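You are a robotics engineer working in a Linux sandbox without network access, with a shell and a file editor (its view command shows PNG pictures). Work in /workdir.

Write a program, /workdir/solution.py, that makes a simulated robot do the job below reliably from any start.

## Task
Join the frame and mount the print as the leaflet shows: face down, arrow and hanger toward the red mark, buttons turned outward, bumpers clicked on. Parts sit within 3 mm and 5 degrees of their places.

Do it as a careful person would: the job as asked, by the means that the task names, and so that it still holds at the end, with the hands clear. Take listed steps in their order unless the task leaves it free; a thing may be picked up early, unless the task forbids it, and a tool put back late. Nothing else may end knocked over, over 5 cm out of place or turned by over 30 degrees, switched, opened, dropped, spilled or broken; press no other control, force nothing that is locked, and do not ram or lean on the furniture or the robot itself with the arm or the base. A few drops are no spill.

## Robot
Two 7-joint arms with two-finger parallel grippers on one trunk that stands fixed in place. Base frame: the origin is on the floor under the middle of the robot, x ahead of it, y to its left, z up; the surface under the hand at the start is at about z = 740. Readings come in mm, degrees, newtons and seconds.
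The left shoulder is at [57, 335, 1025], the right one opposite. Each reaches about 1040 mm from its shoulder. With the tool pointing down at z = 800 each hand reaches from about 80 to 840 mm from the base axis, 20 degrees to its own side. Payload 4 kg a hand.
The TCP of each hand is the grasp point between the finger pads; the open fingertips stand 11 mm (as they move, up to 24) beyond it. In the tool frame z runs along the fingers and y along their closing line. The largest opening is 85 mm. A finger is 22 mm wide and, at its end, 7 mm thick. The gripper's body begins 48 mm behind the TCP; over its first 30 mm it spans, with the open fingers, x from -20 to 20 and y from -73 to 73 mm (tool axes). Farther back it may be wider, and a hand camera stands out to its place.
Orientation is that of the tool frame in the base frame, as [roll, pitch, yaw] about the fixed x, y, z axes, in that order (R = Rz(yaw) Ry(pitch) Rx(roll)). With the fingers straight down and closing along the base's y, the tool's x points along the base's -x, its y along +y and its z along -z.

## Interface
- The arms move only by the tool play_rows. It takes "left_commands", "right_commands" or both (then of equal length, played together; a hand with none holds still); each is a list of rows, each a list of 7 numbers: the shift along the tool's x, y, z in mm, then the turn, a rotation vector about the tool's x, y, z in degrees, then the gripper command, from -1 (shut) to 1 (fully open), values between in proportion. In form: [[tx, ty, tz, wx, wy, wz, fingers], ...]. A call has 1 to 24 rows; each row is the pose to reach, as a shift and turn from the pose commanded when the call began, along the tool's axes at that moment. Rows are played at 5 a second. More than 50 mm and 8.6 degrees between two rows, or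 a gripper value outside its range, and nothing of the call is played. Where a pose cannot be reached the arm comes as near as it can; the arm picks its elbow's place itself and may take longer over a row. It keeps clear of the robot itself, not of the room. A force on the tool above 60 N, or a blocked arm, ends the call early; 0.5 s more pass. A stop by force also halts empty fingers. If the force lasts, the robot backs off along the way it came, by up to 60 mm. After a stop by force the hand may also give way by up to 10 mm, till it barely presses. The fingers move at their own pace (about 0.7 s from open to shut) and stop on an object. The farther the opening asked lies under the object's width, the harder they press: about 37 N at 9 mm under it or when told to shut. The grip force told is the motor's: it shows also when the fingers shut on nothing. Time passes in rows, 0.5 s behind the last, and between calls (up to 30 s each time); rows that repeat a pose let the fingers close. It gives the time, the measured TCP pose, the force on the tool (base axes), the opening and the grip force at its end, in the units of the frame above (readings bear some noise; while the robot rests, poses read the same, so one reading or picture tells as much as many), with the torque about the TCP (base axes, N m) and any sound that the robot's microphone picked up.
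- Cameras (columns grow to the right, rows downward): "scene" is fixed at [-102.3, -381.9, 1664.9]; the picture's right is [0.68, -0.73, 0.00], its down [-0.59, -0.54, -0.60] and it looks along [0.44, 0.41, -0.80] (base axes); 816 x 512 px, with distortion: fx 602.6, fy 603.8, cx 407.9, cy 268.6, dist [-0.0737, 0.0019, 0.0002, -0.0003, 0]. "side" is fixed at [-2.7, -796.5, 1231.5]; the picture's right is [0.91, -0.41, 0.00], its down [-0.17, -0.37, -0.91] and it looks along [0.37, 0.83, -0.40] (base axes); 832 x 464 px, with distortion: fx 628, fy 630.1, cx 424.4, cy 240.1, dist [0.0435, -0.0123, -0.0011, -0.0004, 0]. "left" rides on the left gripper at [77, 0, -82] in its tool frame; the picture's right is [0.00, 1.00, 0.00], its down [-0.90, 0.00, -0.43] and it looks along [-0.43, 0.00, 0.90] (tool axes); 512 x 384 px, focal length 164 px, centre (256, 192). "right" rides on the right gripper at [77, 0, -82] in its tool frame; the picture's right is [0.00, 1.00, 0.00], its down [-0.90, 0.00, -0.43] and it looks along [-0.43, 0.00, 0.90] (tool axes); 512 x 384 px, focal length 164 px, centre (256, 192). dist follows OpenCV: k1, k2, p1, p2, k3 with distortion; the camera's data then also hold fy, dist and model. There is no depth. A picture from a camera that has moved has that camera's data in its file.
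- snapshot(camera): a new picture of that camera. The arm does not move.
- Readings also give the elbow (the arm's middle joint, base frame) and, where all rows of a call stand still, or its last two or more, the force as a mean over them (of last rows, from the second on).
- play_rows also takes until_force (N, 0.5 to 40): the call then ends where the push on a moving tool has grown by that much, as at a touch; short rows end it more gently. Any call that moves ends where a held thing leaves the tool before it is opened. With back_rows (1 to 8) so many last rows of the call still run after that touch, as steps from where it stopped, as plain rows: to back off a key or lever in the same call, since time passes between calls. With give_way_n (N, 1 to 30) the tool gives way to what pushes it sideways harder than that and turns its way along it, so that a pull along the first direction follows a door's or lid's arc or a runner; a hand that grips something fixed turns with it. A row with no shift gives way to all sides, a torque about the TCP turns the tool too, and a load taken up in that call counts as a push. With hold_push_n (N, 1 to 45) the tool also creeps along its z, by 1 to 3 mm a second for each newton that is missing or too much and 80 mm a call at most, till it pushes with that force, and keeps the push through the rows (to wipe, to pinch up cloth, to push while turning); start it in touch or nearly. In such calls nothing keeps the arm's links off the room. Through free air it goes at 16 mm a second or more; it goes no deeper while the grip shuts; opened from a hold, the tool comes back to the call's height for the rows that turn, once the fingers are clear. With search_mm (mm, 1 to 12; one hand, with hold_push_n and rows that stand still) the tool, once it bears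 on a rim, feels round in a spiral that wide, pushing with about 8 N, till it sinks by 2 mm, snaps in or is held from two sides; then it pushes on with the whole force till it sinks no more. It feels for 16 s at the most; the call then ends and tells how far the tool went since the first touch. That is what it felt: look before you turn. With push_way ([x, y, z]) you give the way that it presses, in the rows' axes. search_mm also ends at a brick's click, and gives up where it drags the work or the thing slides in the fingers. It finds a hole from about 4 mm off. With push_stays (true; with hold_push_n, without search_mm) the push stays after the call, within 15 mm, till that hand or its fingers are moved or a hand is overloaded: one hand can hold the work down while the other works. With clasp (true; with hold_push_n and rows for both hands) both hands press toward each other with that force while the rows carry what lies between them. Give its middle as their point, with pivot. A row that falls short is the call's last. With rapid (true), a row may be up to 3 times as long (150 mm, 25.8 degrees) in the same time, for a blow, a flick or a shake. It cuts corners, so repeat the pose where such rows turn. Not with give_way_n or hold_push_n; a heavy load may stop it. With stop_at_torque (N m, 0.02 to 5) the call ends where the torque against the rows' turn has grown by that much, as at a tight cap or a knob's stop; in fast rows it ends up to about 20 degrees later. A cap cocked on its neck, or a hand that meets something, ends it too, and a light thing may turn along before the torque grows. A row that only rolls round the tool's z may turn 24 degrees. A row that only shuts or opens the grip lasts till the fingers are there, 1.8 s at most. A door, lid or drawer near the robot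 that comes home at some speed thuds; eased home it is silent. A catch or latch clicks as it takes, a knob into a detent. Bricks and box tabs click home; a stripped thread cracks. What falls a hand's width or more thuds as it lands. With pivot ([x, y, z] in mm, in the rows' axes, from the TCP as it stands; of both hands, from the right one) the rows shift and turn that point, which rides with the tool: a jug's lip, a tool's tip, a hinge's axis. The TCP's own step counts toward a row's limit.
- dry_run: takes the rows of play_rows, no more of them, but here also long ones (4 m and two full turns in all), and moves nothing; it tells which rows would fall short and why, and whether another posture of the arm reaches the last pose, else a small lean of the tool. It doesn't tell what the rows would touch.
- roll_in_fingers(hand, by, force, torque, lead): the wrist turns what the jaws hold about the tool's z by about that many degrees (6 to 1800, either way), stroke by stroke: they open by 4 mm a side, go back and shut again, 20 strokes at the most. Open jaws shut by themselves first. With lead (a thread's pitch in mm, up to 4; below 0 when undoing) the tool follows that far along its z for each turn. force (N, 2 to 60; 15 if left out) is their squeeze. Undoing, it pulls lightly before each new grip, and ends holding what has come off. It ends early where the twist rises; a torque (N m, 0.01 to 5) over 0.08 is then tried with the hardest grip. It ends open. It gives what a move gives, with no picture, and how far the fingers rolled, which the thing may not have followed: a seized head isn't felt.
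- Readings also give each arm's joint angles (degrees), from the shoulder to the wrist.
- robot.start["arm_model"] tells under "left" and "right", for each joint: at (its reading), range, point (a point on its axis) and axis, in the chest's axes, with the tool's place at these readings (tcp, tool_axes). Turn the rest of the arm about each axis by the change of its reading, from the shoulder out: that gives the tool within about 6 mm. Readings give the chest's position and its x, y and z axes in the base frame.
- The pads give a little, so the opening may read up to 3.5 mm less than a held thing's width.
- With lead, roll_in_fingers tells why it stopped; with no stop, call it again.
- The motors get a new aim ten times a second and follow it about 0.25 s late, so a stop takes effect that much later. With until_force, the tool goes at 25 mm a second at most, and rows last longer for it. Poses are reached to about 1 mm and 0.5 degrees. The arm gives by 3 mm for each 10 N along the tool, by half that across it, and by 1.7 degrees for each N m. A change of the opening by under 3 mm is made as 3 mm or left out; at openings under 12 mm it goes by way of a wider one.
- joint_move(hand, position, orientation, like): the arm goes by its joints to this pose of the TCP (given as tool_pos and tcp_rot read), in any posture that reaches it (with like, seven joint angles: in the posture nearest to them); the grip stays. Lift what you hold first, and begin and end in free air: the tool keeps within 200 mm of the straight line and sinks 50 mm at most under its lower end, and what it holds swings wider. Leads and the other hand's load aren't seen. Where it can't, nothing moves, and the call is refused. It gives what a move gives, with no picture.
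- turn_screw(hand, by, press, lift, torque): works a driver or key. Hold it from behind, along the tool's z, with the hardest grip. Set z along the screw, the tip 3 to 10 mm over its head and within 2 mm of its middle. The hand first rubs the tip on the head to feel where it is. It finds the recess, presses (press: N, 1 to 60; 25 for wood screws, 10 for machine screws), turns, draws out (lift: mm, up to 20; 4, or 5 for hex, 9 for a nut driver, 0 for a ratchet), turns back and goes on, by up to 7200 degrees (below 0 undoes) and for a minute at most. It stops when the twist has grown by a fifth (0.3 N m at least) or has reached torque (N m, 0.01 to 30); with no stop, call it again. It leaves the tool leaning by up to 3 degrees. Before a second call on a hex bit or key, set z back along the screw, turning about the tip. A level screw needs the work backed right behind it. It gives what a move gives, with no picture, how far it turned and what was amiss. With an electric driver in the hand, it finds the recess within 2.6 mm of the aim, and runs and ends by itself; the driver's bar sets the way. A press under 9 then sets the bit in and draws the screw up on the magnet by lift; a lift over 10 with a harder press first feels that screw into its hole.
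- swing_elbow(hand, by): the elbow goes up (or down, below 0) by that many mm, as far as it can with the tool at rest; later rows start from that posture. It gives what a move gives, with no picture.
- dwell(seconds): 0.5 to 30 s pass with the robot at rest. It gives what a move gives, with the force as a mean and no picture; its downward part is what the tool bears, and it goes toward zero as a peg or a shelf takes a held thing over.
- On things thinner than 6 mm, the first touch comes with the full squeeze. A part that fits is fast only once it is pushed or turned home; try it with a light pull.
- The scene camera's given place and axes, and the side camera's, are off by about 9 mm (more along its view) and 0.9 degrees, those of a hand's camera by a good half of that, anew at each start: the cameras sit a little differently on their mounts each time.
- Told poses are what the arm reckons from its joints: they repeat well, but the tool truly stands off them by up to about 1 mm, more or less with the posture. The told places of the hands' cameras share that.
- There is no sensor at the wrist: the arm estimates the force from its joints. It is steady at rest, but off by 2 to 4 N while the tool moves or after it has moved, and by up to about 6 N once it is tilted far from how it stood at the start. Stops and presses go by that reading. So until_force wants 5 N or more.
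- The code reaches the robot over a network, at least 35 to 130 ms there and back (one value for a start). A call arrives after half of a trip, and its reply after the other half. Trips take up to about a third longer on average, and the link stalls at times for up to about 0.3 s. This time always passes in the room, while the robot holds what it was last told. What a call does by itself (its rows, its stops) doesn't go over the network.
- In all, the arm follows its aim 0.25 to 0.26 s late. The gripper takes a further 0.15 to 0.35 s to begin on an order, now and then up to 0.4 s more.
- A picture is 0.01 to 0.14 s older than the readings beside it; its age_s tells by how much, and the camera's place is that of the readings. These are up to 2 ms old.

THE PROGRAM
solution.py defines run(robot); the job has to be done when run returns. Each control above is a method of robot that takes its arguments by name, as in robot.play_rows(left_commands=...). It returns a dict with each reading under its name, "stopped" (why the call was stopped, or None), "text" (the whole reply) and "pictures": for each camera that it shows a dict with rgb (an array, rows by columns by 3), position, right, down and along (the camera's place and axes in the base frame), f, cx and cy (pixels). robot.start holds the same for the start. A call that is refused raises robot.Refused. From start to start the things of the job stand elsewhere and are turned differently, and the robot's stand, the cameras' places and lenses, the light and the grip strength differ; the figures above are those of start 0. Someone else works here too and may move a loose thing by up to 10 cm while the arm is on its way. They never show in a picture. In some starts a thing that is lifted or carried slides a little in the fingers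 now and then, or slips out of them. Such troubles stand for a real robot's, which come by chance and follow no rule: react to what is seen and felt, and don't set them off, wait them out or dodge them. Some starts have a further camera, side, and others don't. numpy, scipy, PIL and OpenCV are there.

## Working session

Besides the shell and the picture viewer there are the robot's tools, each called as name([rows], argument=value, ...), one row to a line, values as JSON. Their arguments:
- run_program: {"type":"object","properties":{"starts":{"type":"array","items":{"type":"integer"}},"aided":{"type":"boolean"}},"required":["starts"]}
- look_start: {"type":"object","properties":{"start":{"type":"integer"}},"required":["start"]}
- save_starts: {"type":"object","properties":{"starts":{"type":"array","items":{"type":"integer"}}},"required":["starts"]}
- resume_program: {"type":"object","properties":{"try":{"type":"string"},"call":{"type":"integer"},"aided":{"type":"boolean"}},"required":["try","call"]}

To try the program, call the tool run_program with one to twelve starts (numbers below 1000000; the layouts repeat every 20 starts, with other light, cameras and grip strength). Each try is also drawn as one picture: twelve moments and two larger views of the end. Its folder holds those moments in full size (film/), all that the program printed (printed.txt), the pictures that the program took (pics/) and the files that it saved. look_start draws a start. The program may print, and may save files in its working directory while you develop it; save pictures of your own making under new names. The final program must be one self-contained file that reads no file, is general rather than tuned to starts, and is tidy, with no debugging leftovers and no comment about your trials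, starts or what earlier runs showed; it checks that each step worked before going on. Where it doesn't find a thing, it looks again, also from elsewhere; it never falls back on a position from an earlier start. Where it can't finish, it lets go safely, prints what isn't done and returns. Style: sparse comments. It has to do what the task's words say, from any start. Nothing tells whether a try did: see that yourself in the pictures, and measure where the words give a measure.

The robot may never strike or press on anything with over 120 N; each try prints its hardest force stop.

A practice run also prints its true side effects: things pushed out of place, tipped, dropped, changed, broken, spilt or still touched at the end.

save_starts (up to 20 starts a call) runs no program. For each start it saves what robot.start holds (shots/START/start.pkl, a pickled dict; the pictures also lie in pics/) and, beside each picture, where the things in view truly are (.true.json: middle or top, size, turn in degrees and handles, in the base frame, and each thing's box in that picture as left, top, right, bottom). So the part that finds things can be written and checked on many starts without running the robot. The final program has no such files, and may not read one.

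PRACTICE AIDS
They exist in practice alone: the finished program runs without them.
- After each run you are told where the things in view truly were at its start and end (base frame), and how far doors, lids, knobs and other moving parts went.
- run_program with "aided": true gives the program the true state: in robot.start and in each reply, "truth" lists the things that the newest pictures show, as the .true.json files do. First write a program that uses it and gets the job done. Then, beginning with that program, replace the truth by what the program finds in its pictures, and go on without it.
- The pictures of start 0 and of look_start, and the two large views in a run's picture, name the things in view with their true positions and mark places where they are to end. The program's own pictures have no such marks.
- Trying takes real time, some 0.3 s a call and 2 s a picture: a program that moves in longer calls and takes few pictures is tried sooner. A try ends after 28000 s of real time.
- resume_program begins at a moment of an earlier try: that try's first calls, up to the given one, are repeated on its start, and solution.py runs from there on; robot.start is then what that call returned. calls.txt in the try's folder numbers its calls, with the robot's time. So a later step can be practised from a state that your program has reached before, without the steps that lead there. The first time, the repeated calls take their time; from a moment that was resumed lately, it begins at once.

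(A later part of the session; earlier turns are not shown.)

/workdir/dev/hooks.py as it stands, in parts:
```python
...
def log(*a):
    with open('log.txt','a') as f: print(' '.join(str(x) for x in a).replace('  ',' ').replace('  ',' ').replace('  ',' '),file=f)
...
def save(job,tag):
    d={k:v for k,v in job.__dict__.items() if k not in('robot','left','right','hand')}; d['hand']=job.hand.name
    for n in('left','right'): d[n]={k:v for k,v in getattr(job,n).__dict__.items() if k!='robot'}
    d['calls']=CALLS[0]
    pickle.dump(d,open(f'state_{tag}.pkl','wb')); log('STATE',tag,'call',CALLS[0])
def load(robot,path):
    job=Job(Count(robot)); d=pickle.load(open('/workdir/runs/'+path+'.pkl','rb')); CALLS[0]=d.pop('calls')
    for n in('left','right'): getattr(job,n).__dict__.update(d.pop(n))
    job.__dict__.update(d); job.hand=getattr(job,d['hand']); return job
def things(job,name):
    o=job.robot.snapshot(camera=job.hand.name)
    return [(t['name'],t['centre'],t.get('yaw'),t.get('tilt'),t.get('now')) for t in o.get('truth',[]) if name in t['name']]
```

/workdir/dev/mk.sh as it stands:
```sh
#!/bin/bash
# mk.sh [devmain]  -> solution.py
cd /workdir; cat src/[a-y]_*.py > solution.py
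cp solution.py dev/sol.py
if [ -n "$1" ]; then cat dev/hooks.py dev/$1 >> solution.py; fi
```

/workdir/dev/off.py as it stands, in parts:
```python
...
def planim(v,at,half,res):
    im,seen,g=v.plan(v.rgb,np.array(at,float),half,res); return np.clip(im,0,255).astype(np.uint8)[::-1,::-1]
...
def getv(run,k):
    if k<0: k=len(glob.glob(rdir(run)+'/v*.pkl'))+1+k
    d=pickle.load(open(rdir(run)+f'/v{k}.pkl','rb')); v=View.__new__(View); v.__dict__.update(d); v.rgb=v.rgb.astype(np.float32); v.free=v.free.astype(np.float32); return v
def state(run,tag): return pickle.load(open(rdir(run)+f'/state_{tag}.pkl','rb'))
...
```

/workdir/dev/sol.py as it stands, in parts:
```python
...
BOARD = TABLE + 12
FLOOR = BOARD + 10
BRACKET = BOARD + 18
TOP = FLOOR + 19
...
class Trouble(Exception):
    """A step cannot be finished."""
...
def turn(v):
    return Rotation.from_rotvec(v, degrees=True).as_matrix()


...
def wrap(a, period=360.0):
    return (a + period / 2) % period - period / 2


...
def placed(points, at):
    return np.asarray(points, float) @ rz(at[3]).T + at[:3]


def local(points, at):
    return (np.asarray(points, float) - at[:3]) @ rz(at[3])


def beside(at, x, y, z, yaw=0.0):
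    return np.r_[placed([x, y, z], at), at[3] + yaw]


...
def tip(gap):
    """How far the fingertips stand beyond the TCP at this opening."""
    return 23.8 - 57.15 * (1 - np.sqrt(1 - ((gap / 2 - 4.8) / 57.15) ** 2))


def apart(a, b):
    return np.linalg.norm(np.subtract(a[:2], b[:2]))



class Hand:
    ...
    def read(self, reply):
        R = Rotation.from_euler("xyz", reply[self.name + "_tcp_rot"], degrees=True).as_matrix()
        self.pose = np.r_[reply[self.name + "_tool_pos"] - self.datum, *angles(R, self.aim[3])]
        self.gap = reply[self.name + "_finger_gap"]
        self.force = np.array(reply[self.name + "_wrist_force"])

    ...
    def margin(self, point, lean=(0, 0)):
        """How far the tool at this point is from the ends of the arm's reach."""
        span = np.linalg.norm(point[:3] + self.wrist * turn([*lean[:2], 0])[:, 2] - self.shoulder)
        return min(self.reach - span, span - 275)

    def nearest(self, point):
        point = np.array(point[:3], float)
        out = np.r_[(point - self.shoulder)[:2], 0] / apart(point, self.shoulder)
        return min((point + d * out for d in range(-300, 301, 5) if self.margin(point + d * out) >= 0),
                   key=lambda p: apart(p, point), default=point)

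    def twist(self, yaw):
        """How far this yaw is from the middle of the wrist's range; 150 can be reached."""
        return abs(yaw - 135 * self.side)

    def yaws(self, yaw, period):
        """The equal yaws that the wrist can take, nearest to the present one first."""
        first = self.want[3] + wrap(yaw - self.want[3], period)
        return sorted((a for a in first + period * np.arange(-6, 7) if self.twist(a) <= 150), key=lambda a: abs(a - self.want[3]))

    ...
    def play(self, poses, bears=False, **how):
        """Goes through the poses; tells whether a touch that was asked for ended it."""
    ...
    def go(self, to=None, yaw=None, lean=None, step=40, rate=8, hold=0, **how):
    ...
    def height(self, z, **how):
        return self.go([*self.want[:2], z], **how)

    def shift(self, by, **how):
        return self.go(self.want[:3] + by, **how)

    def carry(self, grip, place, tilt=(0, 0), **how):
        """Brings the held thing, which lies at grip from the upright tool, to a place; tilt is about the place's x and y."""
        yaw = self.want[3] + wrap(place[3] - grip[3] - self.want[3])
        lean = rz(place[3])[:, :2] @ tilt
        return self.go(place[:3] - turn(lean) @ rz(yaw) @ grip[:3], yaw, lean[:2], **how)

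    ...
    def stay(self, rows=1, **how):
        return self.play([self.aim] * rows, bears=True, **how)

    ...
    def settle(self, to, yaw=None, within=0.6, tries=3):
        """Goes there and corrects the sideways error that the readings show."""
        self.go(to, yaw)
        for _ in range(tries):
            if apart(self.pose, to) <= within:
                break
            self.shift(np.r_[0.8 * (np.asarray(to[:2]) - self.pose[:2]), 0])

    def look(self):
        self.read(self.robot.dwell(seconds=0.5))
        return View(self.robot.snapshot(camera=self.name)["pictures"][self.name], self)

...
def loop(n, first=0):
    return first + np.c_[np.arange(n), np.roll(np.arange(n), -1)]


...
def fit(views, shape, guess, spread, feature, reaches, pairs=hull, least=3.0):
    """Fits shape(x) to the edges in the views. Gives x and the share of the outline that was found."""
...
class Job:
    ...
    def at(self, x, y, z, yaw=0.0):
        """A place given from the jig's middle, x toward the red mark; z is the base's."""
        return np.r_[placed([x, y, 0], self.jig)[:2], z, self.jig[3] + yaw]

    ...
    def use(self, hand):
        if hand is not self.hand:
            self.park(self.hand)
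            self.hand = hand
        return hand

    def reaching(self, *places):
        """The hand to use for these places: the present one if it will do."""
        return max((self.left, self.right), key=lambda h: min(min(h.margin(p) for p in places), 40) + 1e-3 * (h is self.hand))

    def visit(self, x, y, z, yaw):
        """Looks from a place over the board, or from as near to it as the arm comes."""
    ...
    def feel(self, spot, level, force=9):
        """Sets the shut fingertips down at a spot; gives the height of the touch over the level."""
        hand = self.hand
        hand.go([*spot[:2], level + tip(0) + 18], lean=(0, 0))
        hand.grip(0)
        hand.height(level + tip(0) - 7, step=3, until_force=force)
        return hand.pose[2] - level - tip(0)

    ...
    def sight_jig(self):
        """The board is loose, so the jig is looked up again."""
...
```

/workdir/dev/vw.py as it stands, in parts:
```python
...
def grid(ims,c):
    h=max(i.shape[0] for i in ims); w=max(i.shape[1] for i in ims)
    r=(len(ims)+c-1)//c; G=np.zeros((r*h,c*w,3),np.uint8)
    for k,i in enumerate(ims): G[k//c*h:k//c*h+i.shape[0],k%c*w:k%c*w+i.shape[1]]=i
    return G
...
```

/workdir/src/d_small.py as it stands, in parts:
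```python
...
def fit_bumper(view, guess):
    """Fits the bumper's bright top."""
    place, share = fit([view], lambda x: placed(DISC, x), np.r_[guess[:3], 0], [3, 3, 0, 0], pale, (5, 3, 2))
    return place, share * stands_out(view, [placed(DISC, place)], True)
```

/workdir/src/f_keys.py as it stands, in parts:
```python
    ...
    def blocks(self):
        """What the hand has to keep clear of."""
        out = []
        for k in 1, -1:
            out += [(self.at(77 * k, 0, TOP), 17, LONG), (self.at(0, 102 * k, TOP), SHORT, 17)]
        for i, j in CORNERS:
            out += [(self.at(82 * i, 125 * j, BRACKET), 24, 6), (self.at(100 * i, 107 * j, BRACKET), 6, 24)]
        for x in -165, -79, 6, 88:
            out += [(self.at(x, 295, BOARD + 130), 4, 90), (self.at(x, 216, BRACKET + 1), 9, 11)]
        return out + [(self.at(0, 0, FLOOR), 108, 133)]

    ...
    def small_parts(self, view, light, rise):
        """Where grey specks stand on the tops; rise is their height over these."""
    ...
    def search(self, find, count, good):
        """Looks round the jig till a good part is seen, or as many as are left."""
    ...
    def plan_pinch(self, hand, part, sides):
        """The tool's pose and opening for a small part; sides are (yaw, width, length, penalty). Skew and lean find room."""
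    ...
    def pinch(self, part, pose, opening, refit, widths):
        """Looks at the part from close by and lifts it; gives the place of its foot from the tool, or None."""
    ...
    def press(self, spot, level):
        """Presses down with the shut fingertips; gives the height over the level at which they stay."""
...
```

```bash
cd /workdir; grep -v '^#' runs/020_start6/log.txt | sed 's/array//g; s/np.float64//g; s/\([0-9]\.[0-9][0-9]\)[0-9]*/\1/g' | cut -c1-170 | head -90; grep -c . runs/020_start6/log.txt; grep "\['" runs/020_start6/log.txt | cut -c1-330 | head; cd dev; cat > /tmp/a.py <<'E'
import sys; sys.path.insert(0,'/workdir/dev')
from off import *
jig=state((20,6),'back')['jig']
ims=[planim(getv((20,6),k),np.r_[jig[:2],775,jig[3]],(110,135),0.4) for k in (2,3,4,5)]
vw.save('a',vw.grid(ims,2))
E
python3 /tmp/a.py
```

```text
VIEW 1 right [466.66 -71.26 878.66 -89.7 0.1 0.1 ]
jig [ 0.43 -1.14 0. 0.11] 0.91
edge False 2.0
[('acrylic sheet', [302.0, 245.0, 817.0], -90.0, 90, None)]
put [ 58.98 79.11 821.55] [ 0.6 -1.7 0.2]
put [ 58.84 80.79 790.16] [ 1.2 -2.9 -0.5]
[('acrylic sheet', [469.0, -51.0, 837.0], -85.0, 27, None)]
put [ 58.98 80.55 770.37] [ 1.4 -2.5 -0.7]
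put [ 63.85 81.14 771.48] [-2.4 -4.3 -0.7]
put [ 67.61 79.37 771.24] [ 1.2 -2.3 -0.6]
put [ 65.97 88.18 769.49] [ 2.9 -3.2 -0.5]
put [ 65.97 88.66 767.49] [ 1.7 -2.6 0.1]
[('acrylic sheet', [468.0, -43.0, 805.0], -89.0, 24, None)]
[('acrylic sheet', [468.0, -49.0, 797.0], -90.0, 19, None)]
[('acrylic sheet', [467.0, -49.0, 790.0], -90.0, 14, None)]
[('acrylic sheet', [467.0, -47.0, 782.0], -90.0, 9, None)]
[('acrylic sheet', [467.0, -48.0, 778.0], -90.0, 6, None)]
[('acrylic sheet', [467.0, -48.0, 778.0], -90.0, 6, None)]
[('acrylic sheet', [467.0, -48.0, 768.0], -90.0, 0, None)]
STATE acrylic call 351
VIEW 2 right [467.73 -71.76 879.86 -89.9 0.1 0. ]
jig [0.33 0.31 0. 0.04] 0.89
edge False 1.6
[('large window mount', [387.0, 245.0, 817.0], -90.0, 90, None)]
put [ 59.92 80.26 822.49] [ 1.5 -1.4 -1.1]
put [ 58.57 79.95 789.57] [ 1.3 -3.1 -0.5]
[('large window mount', [469.0, -51.0, 838.0], -85.0, 27, None)]
put [ 58.42 80.25 772.65] [ 0.8 -2.5 -0.2]
put [ 63.83 80.72 773.58] [-1.7 -1.6 0.4]
put [ 68.67 80.2 773.85] [ 1.5 -1.8 -0.4]
put [ 66.4 88.46 772.35] [ 2.3 -2.8 -2.4]
put [ 66.4 88.54 770.05] [ 1.8 -3.1 -1.7]
[('large window mount', [468.0, -43.0, 808.0], -89.0, 25, None)]
[('large window mount', [468.0, -47.0, 798.0], -89.0, 18, None)]
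[('large window mount', [467.0, -47.0, 790.0], -89.0, 13, None)]
[('large window mount', [466.0, -48.0, 782.0], -90.0, 8, None)]
[('large window mount', [466.0, -48.0, 779.0], -90.0, 6, None)]
[('large window mount', [466.0, -48.0, 779.0], -90.0, 6, None)]
[('large window mount', [466.0, -48.0, 770.0], -90.0, 0, None)]
STATE mount call 387
VIEW 3 right [468.07 -71.96 879.06 -90.1 0.1 -0. ]
jig [-0.23 0.3 0. -0.04] 0.90
top 1.2
[('river print', [473.0, 243.0, 958.0], -90.0, 90, None)]
edge False 1.2
[('river print', [473.0, 243.0, 957.0], -90.0, 90, None)]
put [ 58.83 80.44 821.67] [ 1.9 -3.7 0.4]
put [ 58.53 78.92 788.97] [-0.3 -2.3 1.7]
[('river print', [470.0, -55.0, 838.0], -85.0, 27, None)]
put [ 58.73 79.22 774.57] [ 0.6 -2.3 2.4]
put [ 65. 79.62 774.38] [-1.6 -1.1 0.4]
put [ 68.91 79.47 774.84] [ 1.6 -3.2 -0.3]
put [ 66.83 87.72 773.14] [ 0.7 -4.9 0.2]
put [ 66.43 87.87 770.64] [ 0.7 -3.3 -0.1]
[('river print', [467.0, -46.0, 810.0], -89.0, 25, None)]
[('river print', [467.0, -51.0, 800.0], -89.0, 19, None)]
[('river print', [467.0, -51.0, 792.0], -90.0, 14, None)]
[('river print', [466.0, -48.0, 783.0], -90.0, 8, None)]
[('river print', [466.0, -48.0, 779.0], -90.0, 5, None)]
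[('river print', [466.0, -48.0, 779.0], -90.0, 5, None)]
[('river print', [466.0, -48.0, 771.0], -90.0, 0, None)]
STATE print call 435
VIEW 4 right [467.87 -72.41 878.63 -89.8 0.2 0. ]
jig [-0.11 -0.29 0. 0.03] 0.90
edge False 3.2
[('buttoned back', [558.0, 245.0, 817.0], -90.0, 91, None)]
put [ 58.84 79.57 822.13] [ 1.7 -3.2 -1. ]
put [ 60.14 79.28 790.55] [ 1.3 -1.9 1.3]
[('buttoned back', [470.0, -50.0, 841.0], -85.0, 27, None)]
put [ 58.94 79.51 776.75] [ 0.9 -1.8 -1. ]
put [ 64.91 80.27 776.56] [-2.7 -3.8 -2.4]
put [ 67.71 80.11 777.09] [ 0.1 -2.6 -2.5]
put [ 66.47 87.98 774.93] [ 1.2 -4.1 -2.5]
put [ 66.67 88.35 772.93] [ 1.3 -3.4 -1.3]
[('buttoned back', [468.0, -42.0, 813.0], -89.0, 25, None)]
[('buttoned back', [468.0, -47.0, 805.0], -90.0, 19, None)]
[('buttoned back', [467.0, -46.0, 796.0], -90.0, 13, None)]
[('buttoned back', [466.0, -47.0, 788.0], -90.0, 7, None)]
[('buttoned back', [466.0, -48.0, 784.0], -90.0, 5, None)]
[('buttoned back', [466.0, -48.0, 784.0], -90.0, 5, None)]
[('buttoned back', [466.0, -48.0, 776.0], -90.0, 0, None)]
STATE back call 471
VIEW 5 right [467.26 -72.54 879.83 -89.8 -0.1 -0.2 ]
jig [ 0.1 0.06 0. -0.06] 0.93
194
```

View /workdir/view/a.png

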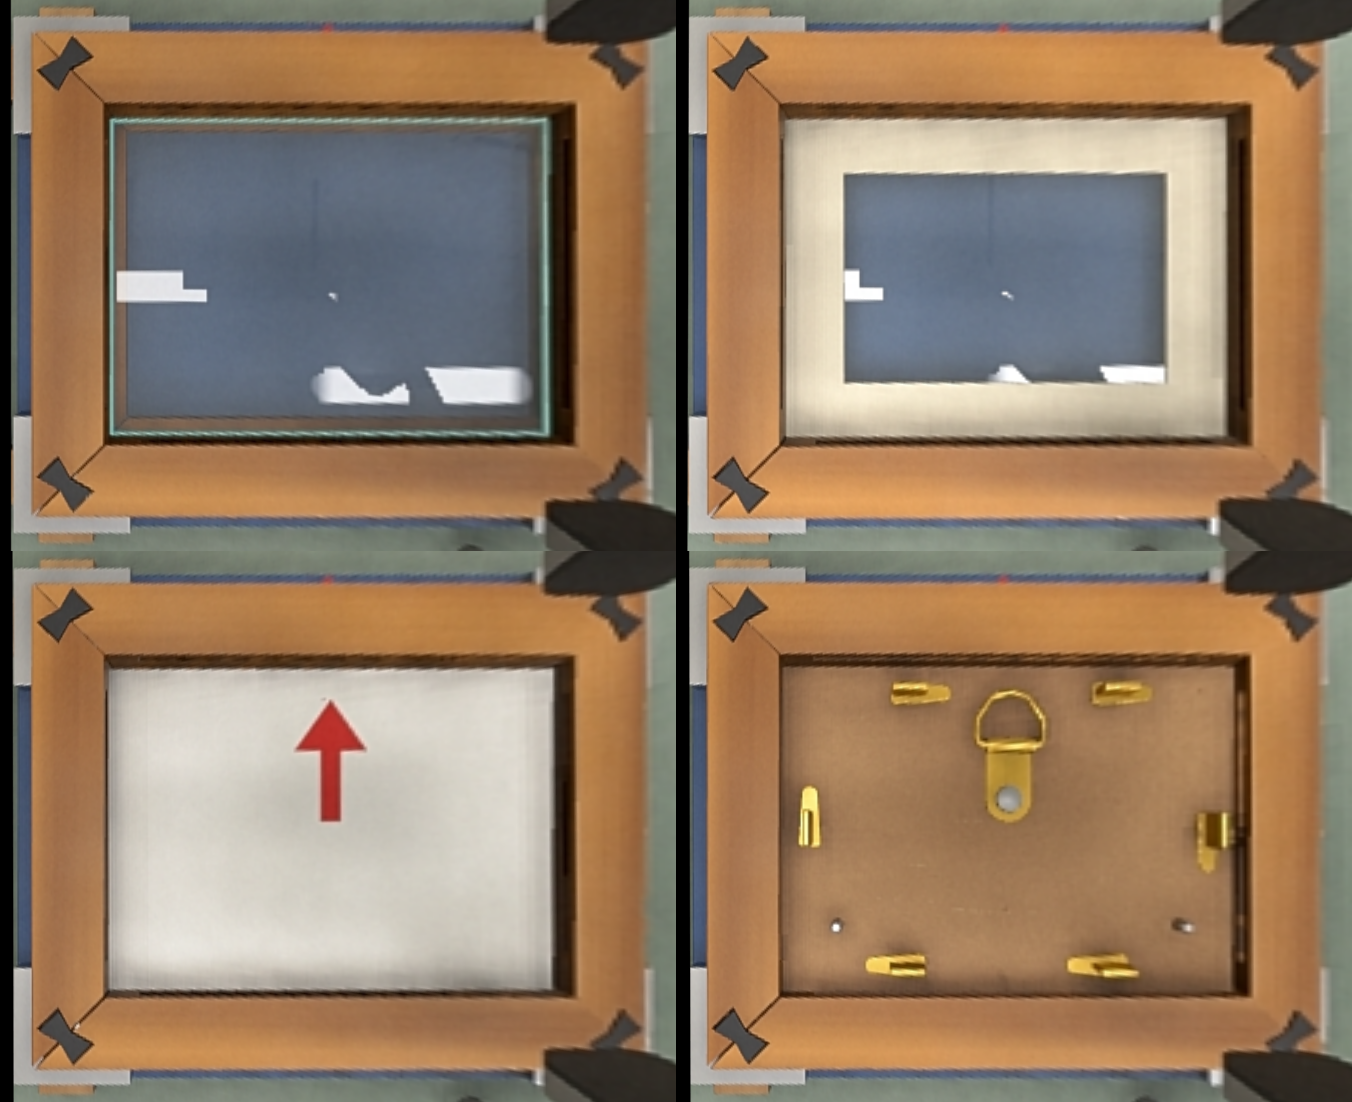

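```bash
cd /workdir; cat > dev/b1.py <<'E'
def run(robot):
    job=load(robot,'020_start6/state_back'); hand=job.hand; job.sight_jig()
    hand.opening=85
    for x,y,yaw in (54,-40,-180),(0,-79,-90),(-38,-69,-90),(-38,-69,0):
        c=job.at(x,y,0,yaw); hand.go(placed([60,0,812],c),c[3],(0,0)); hand.look()
    log('back top',job.feel(job.at(-10,0,0),775,6)); hand.height(830)
    log('fin top',job.feel(job.at(0,-76,0),775,6)); hand.height(830)
    log('stud top',job.feel(job.at(-38,-69,0),775,6)); hand.height(830)
    o=job.robot.snapshot(camera='scene')
    hand.opening=85; job.visit(0,0,880,-90)
    o=job.robot.snapshot(camera='right')
    for t in o['truth']:
        if 'button' in t['name']: log(t)
E
dev/mk.sh b1.py
```

```text
(no output)
```

resume_program(try="020_start6", call=471, aided=true)

```text
start 6: the program ran to its end; ended at 679 s after 32 calls; force stops 0; side effects: none; picture: runs/021_start6/film.png
truly, at the start (base frame, mm): long moulding middle [565.0, -350.0, 761.0], turned -90.0 degrees; long moulding middle [405.0, -350.0, 761.0], turned -90.0 degrees; short moulding middle [487.0, -448.0, 761.0], turned 89.0 degrees; short moulding middle [281.0, -281.0, 761.0], turned 102.0 degrees; butterfly key middle [310.0, 96.0, 758.0], turned -23.0 degrees; butterfly key middle [324.0, 26.0, 758.0], turned -63.0 degrees; butterfly key middle [333.0, -62.0, 758.0], turned 3.0 degrees; butterfly key middle [589.0, -207.0, 758.0], turned -127.0 degrees; acrylic sheet middle [302.0, 245.0, 817.0], turned -90.0 degrees; large window mount middle [388.0, 245.0, 817.0], turned -90.0 degrees; river print middle [473.0, 245.0, 817.0], turned 90.0 degrees; buttoned back middle [557.0, 245.0, 817.0], turned -90.0 degrees; wall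 bumper middle [339.0, -117.0, 757.0], turned 174.0 degrees; wall bumper middle [302.0, -8.0, 757.0], turned 0.0 degrees; joining jig middle [467.0, -50.0, 761.0], turned -90.0 degrees; joining board middle [437.0, -50.0, 755.0], turned -90.0 degrees
truly, at the end (base frame, mm): long moulding middle [545.0, -50.0, 771.0], turned 90.0 degrees; long moulding middle [390.0, -50.0, 771.0], turned -90.0 degrees; short moulding middle [468.0, 53.0, 771.0], turned -180.0 degrees; short moulding middle [468.0, -151.0, 771.0], turned 0.0 degrees; butterfly key middle [549.0, -155.0, 775.0], turned 45.0 degrees; butterfly key middle [387.0, -156.0, 775.0], turned -45.0 degrees; butterfly key middle [549.0, 57.0, 775.0], turned -45.0 degrees; butterfly key middle [386.0, 56.0, 775.0], turned -135.0 degrees; acrylic sheet middle [467.0, -48.0, 768.0], turned -90.0 degrees; large window mount middle [466.0, -48.0, 770.0], turned -90.0 degrees; river print middle [466.0, -48.0, 771.0], turned -90.0 degrees; buttoned back middle [466.0, -48.0, 776.0], turned -90.0 degrees; wall bumper middle [339.0, -117.0, 757.0], turned 174.0 degrees; wall bumper middle [302.0, -8.0, 757.0], turned 0.0 degrees; lower right frame button middle [412.0, -87.0, 779.0], turned to 0.0 degrees (shut 90.0, open 0.0); upper right frame button middle [520.0, -90.0, 779.0], turned to 0.0 degrees (shut 90.0, open 0.0)
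truly, parts that move: upper left frame button turns from 90 (shut) to 0 (open) degrees: -0 at the start, -0 to -0 on the way, 0 at the end; lower right frame button turns from 90 (shut) to 0 (open) degrees: 0 at the start, 0 to 0 on the way, 0 at the end; left frame button turns from 90 (shut) to 0 (open) degrees: 0 at the start, 0 to 0 on the way, 0 at the end; right frame button turns from 90 (shut) to 0 (open) degrees: 0 at the start, 0 to 0 on the way, 0 at the end; upper right frame button turns from 90 (shut) to 0 (open) degrees: 0 at the start, 0 to 0 on the way, 0 at the end; lower left frame button turns from 90 (shut) to 0 (open) degrees: 0 at the start, 0 to 0 on the way, 0 at the end
```

```bash
cd /workdir; grep -v '^#' runs/021_start6/log.txt | cut -c1-300; cd dev; cat > /tmp/a.py <<'E'
import sys; sys.path.insert(0,'/workdir/dev')
from off import *
jig=state((20,6),'back')['jig']; print(jig)
ims=[]
for k,(x,y) in (2,(54,-40)),(3,(0,-79)),(4,(-38,-69)),(5,(-38,-69)),(4,(0,-79)),(5,(-54,-40)):
    v=getv((21,6),k); c=np.r_[placed([x,y,0],jig)[:2],776,jig[3]]
    im=planim(v,c,(25,25),0.1).copy()
    for t in range(0,501,50): cv2.line(im,(t,0),(t,12),(255,255,255),1); cv2.line(im,(0,t),(12,t),(255,255,255),1)
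    cv2.circle(im,(250,250),2,(0,255,255)); ims.append(im); print(k,local(v.eye,c))
vw.save('a',vw.grid(ims,3))
E
python3 /tmp/a.py
```

```text
VIEW 1 right [466.92 -72.44 879.53 -89.6 -0.1 -0.2 ]
jig [-0.21 -0.21 0. -0.14] 0.9659090909090909
VIEW 2 right [ 460.71 -92.28 812.17 -179.8 0.2 0.2 ]
VIEW 3 right [ 467.82 -191.2 811.8 -89.9 0. -0.2 ]
VIEW 4 right [ 429.42 -181. 811.7 -89.9 0. -0.2 ]
VIEW 5 right [ 489.37 -121.7 811.1 -0. 0. 0.3 ]
back top -0.6000000000000227
fin top 10.0
stud top 5.7999999999999545
VIEW 6 right [467.18 -51.89 878.87 -89.7 -0.2 0.3 ]
{'name': 'buttoned back', 'centre': [466.0, -48.0, 776.0], 'size': [180.0, 130.0, 10.0], 'yaw': -90.0, 'tilt': 0, 'foot_top_z': [771.0, 781.0]}
{'name': 'lower right frame button', 'centre': [412.0, -87.0, 779.0], 'moves': 'turns', 'axis': [0.0, 0.0, 1.0], 'pivot': [412.0, -88.0, 775.0], 'now': 0.0, 'shut_open': [90.0, 0.0]}
{'name': 'upper right frame button', 'centre': [520.0, -90.0, 779.0], 'moves': 'turns', 'axis': [0.0, 0.0, 1.0], 'pivot': [520.0, -88.0, 775.0], 'now': 0.0, 'shut_open': [90.0, 0.0]}
[467.27 -51.42 770.     0.17]
2 [ 11.18   0.1  110.23]
3 [ -1.2   10.83 110.09]
4 [ -1.57  11.14 110.  ]
5 [-11.31  -2.3  109.78]
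4 [-39.57  21.14 110.  ]
5 [  4.69 -31.3  109.78]
```

View /workdir/view/a.png

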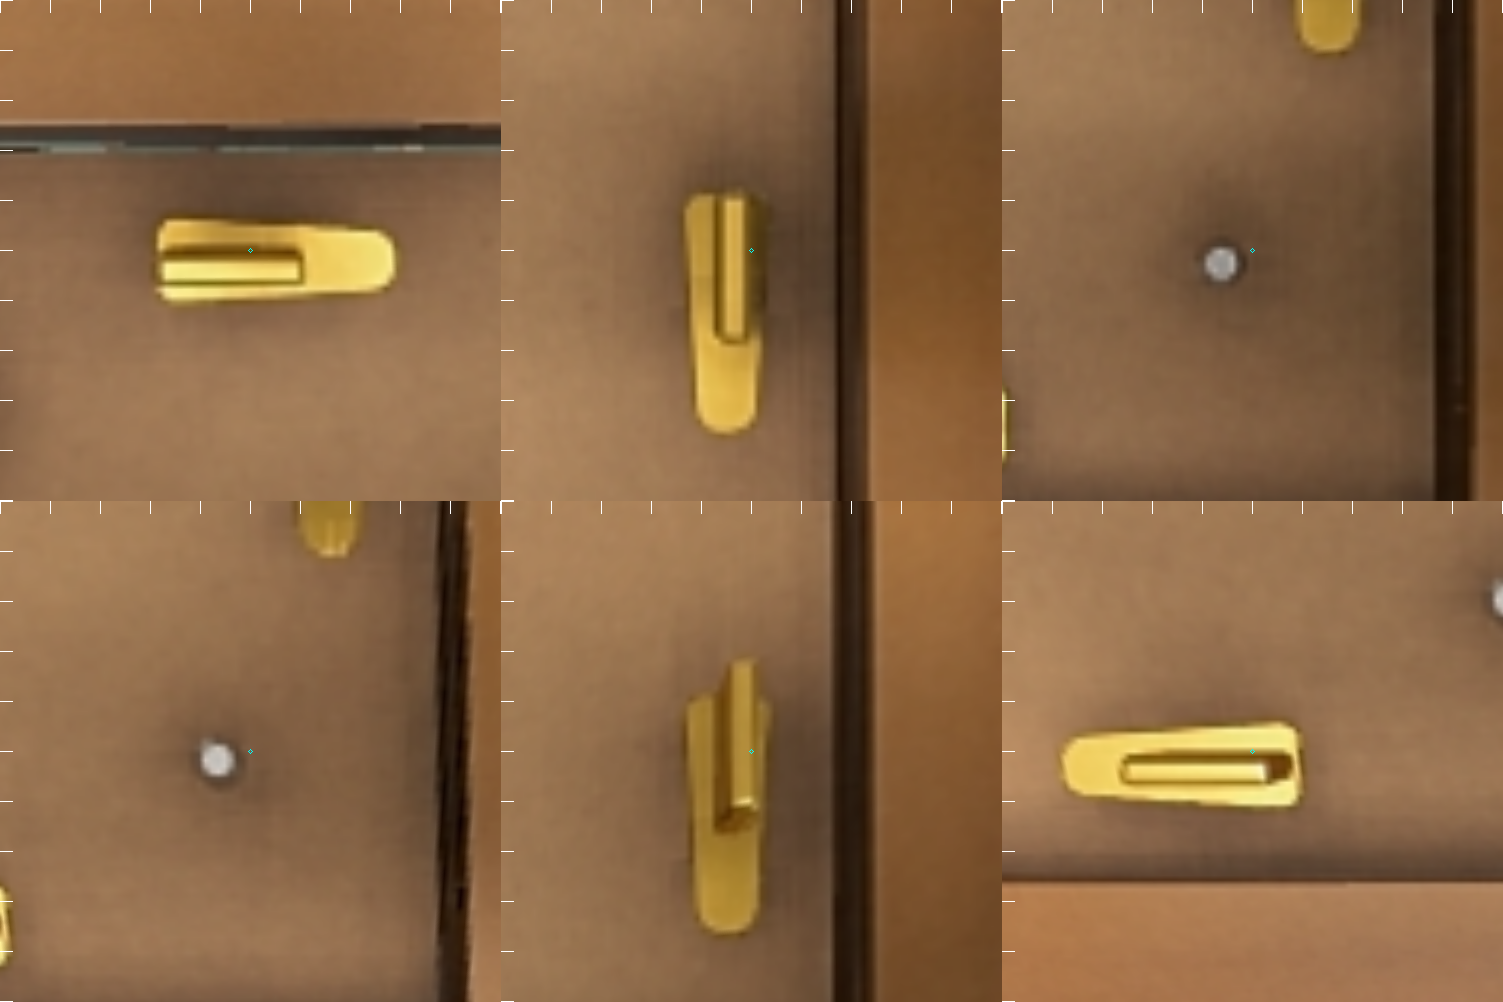

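```bash
cd /workdir; cat >> src/d_small.py <<'E'
BLADE = np.array([[9, 3.4, 0], [-6.9, 4.1, 0], [-6.9, -4.1, 0], [9, -3.4, 0]])
BUTTONS = (54, -40, 0), (0, -79, -90), (-54, -40, 180), (-54, 40, 180), (0, 79, 90), (54, 40, 0)
STUDS = (-38, -68), (-38, 68)


def brass(view):
    return view.rgb[..., 1] - view.rgb[..., 2]


def fit_button(view, shut):
    """The button's pivot and the way its blade points, from the place that it has when turned outward."""
    tries = [fit([view], lambda x: placed(BLADE, x), shut - [0, 0, 0, a], [2, 2, 0, 15], brass, (5, 3, 2), loop(4)[:3], 4.0) for a in (0, 30, 60, 90)]
    return max(tries, key=lambda t: t[1])


def find_stud(view, guess):
    """The middle of the stud's grey top, or None."""
    rgb, _, grid = view.plan(view.rgb, guess, (7, 7), 0.25)
    grey = cv2.GaussianBlur(rgb[..., 2] - 0.5 * rgb[..., 0], (0, 0), 2)
    low, high = np.median(grey), grey.max()
    spot = grey > (low + high) / 2
    if high - low < 15 or not 4 < spot.sum() / 16 < 25:
        return None
    return np.r_[placed(grid[spot].mean(0), guess), guess[3]]


E
cat > src/h_back.py <<'E'

    def look_down(self, point, yaw):
        """Looks with the camera straight over a point."""
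        self.hand.go(beside(np.r_[point[:2], TOP + 42, yaw], 77, 0, 0), yaw, (0, 0))
        return self.hand.look()

    def viewing(self, point):
        """A yaw with which the hand can look straight down on a point."""
        return max(self.hand.yaws(self.jig[3], 90), key=lambda a: min(self.hand.margin(beside(np.r_[point[:2], TOP + 42, a], 77, 0, 0)), 30))

    def turn_button(self, shut):
        """The fin is taken toward its tail, so that the fingers clear the frame as they turn."""
        hand = self.use(self.reaching(shut + [0, 0, 50, 0]))
        hand.height(max(hand.want[2], TOP + 42))
        hand.opening = 8
        for _ in range(5):
            button, share = fit_button(self.look_down(shut, self.viewing(shut)), shut)
            left = wrap(shut[3] - button[3])
            log('button', local(button[:3], shut), left, share)
            if share < 0.5:
                continue
            if abs(left) < 3.5:
                return
            yaw = next(a for a in hand.yaws(button[3], 180) if hand.twist(a + left) <= 150)
            hand.go(beside(button, -5, 0, 47), yaw)
            hand.settle(beside(button, -5, 0, 12 + tip(3)), within=0.5)
            hand.height(button[2] + 1.5 + tip(3), step=2, until_force=6)
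            log('tips', hand.pose[2] - tip(3))
            if hand.pose[2] - tip(3) < TOP + 1.5 and hand.grip(0) > 1.5:
                pivot = np.r_[placed([5, 0, 0], np.r_[hand.want[:3], button[3]]), button[3]]
                arc = np.linspace(0, left + np.sign(left), int(abs(left) / 6) + 2)[1:]
                poses = [np.r_[placed([-5, 0, 0], pivot + [0, 0, 0, a]), yaw + a, 0, 0] for a in arc]
                hand.play(poses, bears=True)
                hand.want = poses[-1]
            hand.grip(8)
            hand.height(TOP + 42)
        raise Trouble("a button did not turn outward")

    def turn_buttons(self):
        for x, y, yaw in BUTTONS:
            self.turn_button(self.at(x, y, self.stack + 1, yaw))

    def loose_bumpers(self, view):
        found = [fit_bumper(view, p) for p in self.small_parts(view, True, 10.5)
                 if min(apart(p, self.at(x, y, 0)) for x, y in STUDS) > 8]
        log('bumpers', [np.r_[p, s] for p, s in found if s > .2])
        return [p for p, score in found if score > 0.5]

    def take_bumper(self, stud, count):
        """Lifts a bumper, if it can with a hand that also reaches the stud."""
        def plan(hand, bumper):
            _, pose, opening = best = self.plan_pinch(hand, bumper, [(a, 14, 0, 0) for a in range(0, 360, 15)])
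            return best[0] + 20 * (hand.margin(stud + [0, 0, 50, 0]) < 10) + (hand is not self.hand), hand, bumper, pose, opening

        bumpers = self.search(self.loose_bumpers, count, lambda p: plan(self.hand, p)[0] < 2)
        if not bumpers:
            raise Trouble("a bumper was not found")
        _, hand, bumper, pose, opening = min((plan(h, p) for h in (self.left, self.right) for p in bumpers), key=lambda t: t[0])
        if pose is None:
            raise Trouble("a bumper is out of reach")
        self.use(hand)
        return self.pinch(bumper, pose - [0, 0, 6, 0, 0, 0], opening, fit_bumper, (11, 15))

    def set_bumper(self, x, y, count):
        stud = self.at(x, y, self.stack + 6)
        grip = self.take_bumper(stud, count)
        hand = self.hand
        hand.go(hand.nearest([*hand.want[:2], 860]))
        hand.go(self.at(0, 0, 860))
        seen = find_stud(self.look_down(stud, self.viewing(stud)), stud)
        log('stud', seen - stud)
        seen[3] = hand.want[3]
        hand.carry(grip, beside(seen, 0, 0, 10))
        hand.settle(beside(seen, -grip[0], 0, 3 - grip[2]), within=0.4)
        hand.shift([0, 0, -11], step=1.5, until_force=6)
        log('foot', hand.pose[2] + grip[2] - self.stack, hand.force, local(hand.pose[:3], seen))
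        log(things(self, 'bumper'))
        hand.stay(8, hold_push_n=20)
        log('foot', hand.pose[2] + grip[2] - self.stack, hand.force, local(hand.pose[:3], seen))
        hand.stay(8, hold_push_n=45)
        log('foot', hand.pose[2] + grip[2] - self.stack, hand.force, local(hand.pose[:3], seen))
        hand.grip(24)
        hand.height(850)
        log(things(self, 'bumper'))
        self.press(seen, self.stack + 11)
        log(things(self, 'bumper'))
E
python3 - <<'E'
p='/workdir/src/f_keys.py'; s=open(p).read()
s=s.replace("        for x in -165, -79, 6, 88:\n            out += [(self.at(x, 295, BOARD + 130), 4, 90), (self.at(x, 216, BRACKET + 1), 9, 11)]","        for x in -165, -79, 6, 88:\n            out += [(self.at(x, 295, BOARD + 130), 4, 90)] * (self.stack == FLOOR) + [(self.at(x, 216, BRACKET + 1), 9, 11)]")
open(p,'w').write(s)
E
cat > dev/b1.py <<'E'
def run(robot):
    job=load(robot,'020_start6/state_back'); hand=job.hand; job.sight_jig()
    job.turn_buttons(); save(job,'buttons')
    for k,(x,y) in enumerate(STUDS): job.set_bumper(x,y,2-k)
    job.sight_jig()
E
dev/mk.sh b1.py; cd dev; cat > /tmp/a.py <<'E'
import sys; sys.path.insert(0,'/workdir/dev')
from off import *
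jig=state((20,6),'back')['jig']
for k,(x,y,a) in (2,(54,-40,0)),(3,(0,-79,-90)),(5,(-54,-40,180)):
    shut=np.r_[placed([x,y,0],jig)[:2],776,jig[3]+a]; b,s=fit_button(getv((21,6),k),shut); print(b,b-shut,s)
for k in 4,5:
    g=np.r_[placed([-38,-68,0],jig)[:2],781,jig[3]]; print(find_stud(getv((21,6),k),g))
E
python3 /tmp/a.py
```

```text
[520.31 -89.02 776.   -89.1 ] [ -1.08   2.24   0.   -89.27] 1.0
[ 466.05 -127.87  776.   -179.47] [ -1.45   2.55   0.   -89.64] 0.6896551724137931
[411.98 -89.56 776.    90.81] [ -1.4    2.02   0.   -89.36] 1.0
[ 428.12 -117.05  781.      0.17]
[ 428.13 -117.49  781.      0.17]
```

resume_program(try="020_start6", call=471, aided=true)

```text
start 6: the program ran to its end; ended at 848 s after 168 calls; force stops 0; side effects: none; picture: runs/022_start6/film.png
truly, at the start (base frame, mm): long moulding middle [565.0, -350.0, 761.0], turned -90.0 degrees; long moulding middle [405.0, -350.0, 761.0], turned -90.0 degrees; short moulding middle [487.0, -448.0, 761.0], turned 89.0 degrees; short moulding middle [281.0, -281.0, 761.0], turned 102.0 degrees; butterfly key middle [310.0, 96.0, 758.0], turned -23.0 degrees; butterfly key middle [324.0, 26.0, 758.0], turned -63.0 degrees; butterfly key middle [333.0, -62.0, 758.0], turned 3.0 degrees; butterfly key middle [589.0, -207.0, 758.0], turned -127.0 degrees; acrylic sheet middle [302.0, 245.0, 817.0], turned -90.0 degrees; large window mount middle [388.0, 245.0, 817.0], turned -90.0 degrees; river print middle [473.0, 245.0, 817.0], turned 90.0 degrees; buttoned back middle [557.0, 245.0, 817.0], turned -90.0 degrees; wall bumper middle [339.0, -117.0, 757.0], turned 174.0 degrees; wall bumper middle [302.0, -8.0, 757.0], turned 0.0 degrees; joining jig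 middle [467.0, -50.0, 761.0], turned -90.0 degrees; joining board middle [437.0, -50.0, 755.0], turned -90.0 degrees
truly, at the end (base frame, mm): long moulding middle [545.0, -49.0, 771.0], turned 90.0 degrees; long moulding middle [391.0, -50.0, 771.0], turned -90.0 degrees; short moulding middle [468.0, 53.0, 771.0], turned -180.0 degrees; short moulding middle [468.0, -152.0, 771.0], turned 0.0 degrees; butterfly key middle [549.0, -155.0, 775.0], turned 45.0 degrees; butterfly key middle [387.0, -155.0, 775.0], turned -44.0 degrees; butterfly key middle [549.0, 57.0, 775.0], turned -45.0 degrees; butterfly key middle [387.0, 57.0, 775.0], turned -135.0 degrees; river print middle [467.0, -48.0, 771.0], turned -90.0 degrees; buttoned back middle [469.0, -51.0, 776.0], turned -90.0 degrees; wall bumper middle [431.0, 17.0, 780.0], turned 162.0 degrees; wall bumper middle [431.0, -119.0, 780.0], turned -46.0 degrees; lower right frame button middle [413.0, -91.0, 779.0], turned to 90.0 degrees (shut 90.0, open 0.0); right frame button middle [469.0, -131.0, 779.0], turned to 90.0 degrees (shut 90.0, open 0.0); upper right frame button middle [525.0, -90.0, 779.0], turned to 90.0 degrees (shut 90.0, open 0.0); joining jig middle [468.0, -49.0, 761.0], turned -90.0 degrees
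truly, parts that move: upper right frame button turns from 90 (shut) to 0 (open) degrees: 0 at the start, 0 to 90 on the way, 90 at the end; right frame button turns from 90 (shut) to 0 (open) degrees: 0 at the start, 0 to 90 on the way, 90 at the end; lower right frame button turns from 90 (shut) to 0 (open) degrees: 0 at the start, 0 to 90 on the way, 90 at the end; upper left frame button turns from 90 (shut) to 0 (open) degrees: 0 at the start, 0 to 89.7 on the way, 89.7 at the end; left frame button turns from 90 (shut) to 0 (open) degrees: 0 at the start, 0 to 90 on the way, 90 at the end; lower left frame button turns from 90 (shut) to 0 (open) degrees: 0 at the start, 0 to 89.8 on the way, 89.8 at the end
```

```bash
cd /workdir; grep -v '^#' runs/022_start6/log.txt | grep -v ^VIEW | sed 's/array//g; s/np.float64//g; s/\([0-9]\.[0-9][0-9]\)[0-9]*/\1/g' | cut -c1-200; grep "^#.*\['" runs/022_start6/log.txt | cut -c1-330 | head;  sed -n '/^button/,+9p' runs/022_start6/log.txt | head -24 | cut -c1-200
```

```text
jig [-0.17 -0.13 0. -0.12] 0.96
button [-1.17 2.62 0. ] 89.29 0.93
tips 777.49
button [-0.55 2.32 0. ] -0.28 0.96
button [-2.07 -0.52 0. ] 88.80 1.0
tips 777.69
button [-1.75 -0.48 0. ] -0.56 1.0
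button [ 0.39 -1.14 0. ] 88.66 1.0
tips 776.99
button [ 1.07 -1.01 0. ] -0.06 1.0
button [ 1.29 -0.99 0. ] 90.36 1.0
tips 777.29
button [ 1. -0.29 0. ] -0.26 1.0
button [1.1 1.38 0. ] 88.77 1.0
tips 777.29
button [1.09 1.25 0. ] -1.00 1.0
button [-0.69 1.82 0. ] 88.24 1.0
tips 777.69
button [-0.47 1.49 0. ] -0.37 0.96
STATE buttons call 563
bumpers [([302.51, -9.38, 762.5 , 0. , 0.88]), ([ 339.28, -117.76, 762.5 , 0. , 1. ])]
pinch [ 302.51 -9.38 780.26 -135. 0. -0. ] 22.0 seen [302.18 -8.52 762.5 0. ] [-0.34 0.86 0. 0. ] 1.0
grip [ 0.17 0. -28.6 0. ] 14.0
stud [ 1.05 -0.05 0. 0. ]
foot 0.39 [ 0.2 -1. 5.5] [-0.09 -0.24 23. ]
[('wall bumper', [339.0, -117.0, 757.0], 174.0, 0, None), ('wall bumper', [430.0, -119.0, 781.0], -45.0, 1, None)]
foot -0.89 [-2.1 -2. 20.1] [-0.39 -0.54 21.7 ]
foot -5.89 [-6.9 -5.3 44.6] [-1.09 -0.74 16.7 ]
[('wall bumper', [339.0, -117.0, 757.0], 174.0, 0, None), ('wall bumper', [431.0, -119.0, 780.0], -46.0, 0, None)]
stands -0.60
pressed -2.10 [-7.6 -6.1 39.3]
[('wall bumper', [339.0, -117.0, 757.0], 174.0, 0, None), ('wall bumper', [431.0, -119.0, 780.0], -46.0, 0, None)]
bumpers [([ 339.04, -117.87, 762.5 , 0. , 1. ])]
pinch [ 339.04 -117.87 780.26 -180. 0. -0. ] 22.0 seen [ 339.3 -117.44 762.5 0. ] [0.27 0.44 0. 0. ] 1.0
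grip [ -0.4 -0. -28.3 0. ] 14.0
stud [ 1.28 -0.22 0. 0. ]
foot 0.60 [-0.9 -1.6 4.4] [ 0.62 -0.2 22.9 ]
[('wall bumper', [430.0, 17.0, 781.0], 174.0, 1, None), ('wall bumper', [430.0, -119.0, 780.0], -46.0, 0, None)]
foot -0.09 [-3.6 -4.2 19.9] [-0.38 -1.4 22.2 ]
foot -5.69 [-7.5 -8.2 44.9] [-1.08 -1.9 16.6 ]
[('wall bumper', [431.0, 17.0, 781.0], 162.0, 0, None), ('wall bumper', [431.0, -119.0, 780.0], -46.0, 0, None)]
stands 0.39
pressed -2.10 [-8.6 -9.9 39.3]
[('wall bumper', [431.0, 17.0, 780.0], 162.0, 0, None), ('wall bumper', [431.0, -119.0, 780.0], -46.0, 0, None)]
jig [ 0.4 0.56 0. -0.05] 0.93
#586 r [ 429.86 -120.1 801.6 -179.95 0. 0. ] err [ 0.74 1. 1.1 -0.15 0.2 -0.2 ] gap 14.0 F [-2.1 -2. 20.1] T [ 0.37 0.11 -0.07] {'bears': True, 'hold_push_n': 20} ['heard: snap'] q [ 24 36 -8 109 8 36 -37]
#633 r [ 430.2 15.3 810. -180. -0.2 0.3] err [ 0.5 0.5 -2.5 0.1 0.3 -0.3] gap 0.0 F [-8.6 -9.9 39.3] T [ 0.21 0.14 -0.11] {'bears': True, 'hold_push_n': 40} ['heard: snap'] q [ 36 43 -10 92 10 46 -51]
button [-1.17 2.62 0. ] 89.29579234502341 0.9375
#479 r [519.89 -83.89 823. -89.25 0. 0. ] err [-0.09 0.09 -0.7 -0.15 -0.1 0.1 ] gap 8.0 F [ 0. -2.6 -0.5] T [ 0.41 0. -0.06] q [ 14 45 -23 88 21 52 46]
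#480 r [519.89 -83.89 811.7 -89.25 0. 0. ] err [0.01 0.39 0.19 0.25 0.1 0. ] gap 8.0 F [ 0.8 -0.9 0.7] T [0.22 0.04 0.02] q [ 14 46 -23 88 21 50 46]
#481 r [519.89 -83.89 801.2 -89.25 0. 0. ] err [ 0.11 0.29 -0.01 0.25 -0. 0. ] gap 8.0 F [ 0. -1.6 0.3] T [ 0.39 -0.02 -0.01] {'until_force': 6} q [ 15 47 -23 88 22 49 46]
tips 777.4934235892507
#482 r [519.89 -83.89 801.2 -89.25 0. 0. ] err [ 0.21 0.29 -0.01 0.25 -0. 0. ] gap 2.8 F [ 0.3 -1.4 0.5] T [ 0.36 -0.04 -0.03] {'bears': True} q [ 15 47 -23 89 22 49 46]
#483 r [514.95 -88.98 801.2 1.05 0. 0. ] err [ 0.45 0.38 0.39 -0.15 0.2 -0.2 ] gap 3.2 F [ 1.6 -1.3 0.2] T [ 0.28 0.15 -0.14] {'bears': True} q [ 3 52 -45 90 42 56 120]
#484 r [514.95 -88.98 801.2 1.05 0. 0. ] err [ 0.35 0.28 0.29 0.35 0.2 -0.2 ] gap 8.0 F [ 0.6 -2.3 0.1] T [ 0.4 0.1 -0.04] {'bears': True} q [ 3 52 -45 90 42 56 120]
#485 r [514.95 -88.98 823. 1.05 0. 0. ] err [-0.15 -0.12 0.7 0.35 0.2 -0.2 ] gap 8.0 F [ 0.8 -0.1 -1.7] T [ 0.01 -0.01 -0.07] q [ 2 51 -46 89 41 58 122]
#486 r [598.13 -91.44 823. 0.05 0. 0. ] err [-0.23 0.64 -0.3 0.05 -0. 0.2 ] gap 8.0 F [-0.1 -1.6 -0.9] T [ 0.34 0.01 -0.04] q [ 3 58 -45 70 40 67 131]
button [-0.55 2.32 0. ] -0.2807510259678452 0.967741935483871
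#489 r [598.13 -91.44 823. 0.05 0. 0. ] err [ 0.97 -0.36 0.3 0.05 -0. -0. ] gap 8.0 F [-0.2 -1.5 -0.6] T [ 0.29 0.01 -0.02] q [ 3 58 -45 71 40 67 130]
#490 r [ 544.16 -130.49 823. 0.05 0. 0. ] err [ 0.14 -0.81 0.5 0.05 0. -0.3 ] gap 8.0 F [ 1. -1.7 -0.1] T [ 0.27 0.05 -0.08] q [ -3 51 -46 87 41 59 127]
VIEW 4 right [ 544.7 -131.37 822.1 0.1 -0. -0. ]
button [-2.07 -0.52 0. ] 88.80459217357998 1.0
#494 r [ 471.64 -128.38 823. -178.76 0. 0. ] err [-0.24 -0.32 -0.4 0.06 -0.1 -0. ] gap 8.0 F [ 2.4 -0.4 0.5] T [ 0.15 0.27 -0.07] q [ 27 36 1 102 -1 42 -24]
#495 r [ 471.64 -128.38 811.7 -178.76 0. 0. ] err [ 0.36 0.08 0.69 0.06 -0.1 -0. ] gap 8.0 F [-0.9 -1.1 1.9] T [ 0.31 -0.31 0.07] q [ 27 37 1 102 -1 41 -24]
#496 r [ 471.64 -128.38 801.2 -178.76 0. 0. ] err [ 0.36 0.08 0.19 0.06 -0.1 -0. ] gap 8.0 F [ 1.3 -2.2 2.4] T [ 0.38 0.12 -0.03] {'until_force': 6} q [ 27 38 1 103 -1 39 -24]
tips 777.6934235892506
#497 r [ 471.64 -128.38 801.2 -178.76 0. 0. ] err [ 0.36 -0.02 0.19 0.06 -0.1 -0. ] gap 2.8 F [ 1.2 -2.3 2.6] T [ 0.37 0.11 -0.04] {'bears': True} q [ 27 38 1 103 -1 39 -24]
button [-1.75 -0.48 0. ] -0.5630297332446617 1.0
#504 r [ 467.23 -207.55 823. -89.95 0. 0. ] err [ 0.07 0.05 -0. -0.05 0. 0.1 ] gap 8.0 F [ 0.6 1.1 -0.4] T [ 0.01 0.06 -0.08] q [ -1 36 -25 108 22 42 53]
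#505 r [ 413.19 -168.6 823. -89.95 0. 0. ] err [-0.49 -0.5 0.6 -0.15 -0.1 -0.1 ] gap 8.0 F [ 1.4 -0.6 -0.3] T [ 0.16 0.05 -0.05] q [ 7 32 -25 115 22 37 44]
VIEW 6 right [ 413.66 -169.8 822.7 -90. 0. 0.1 ]
```

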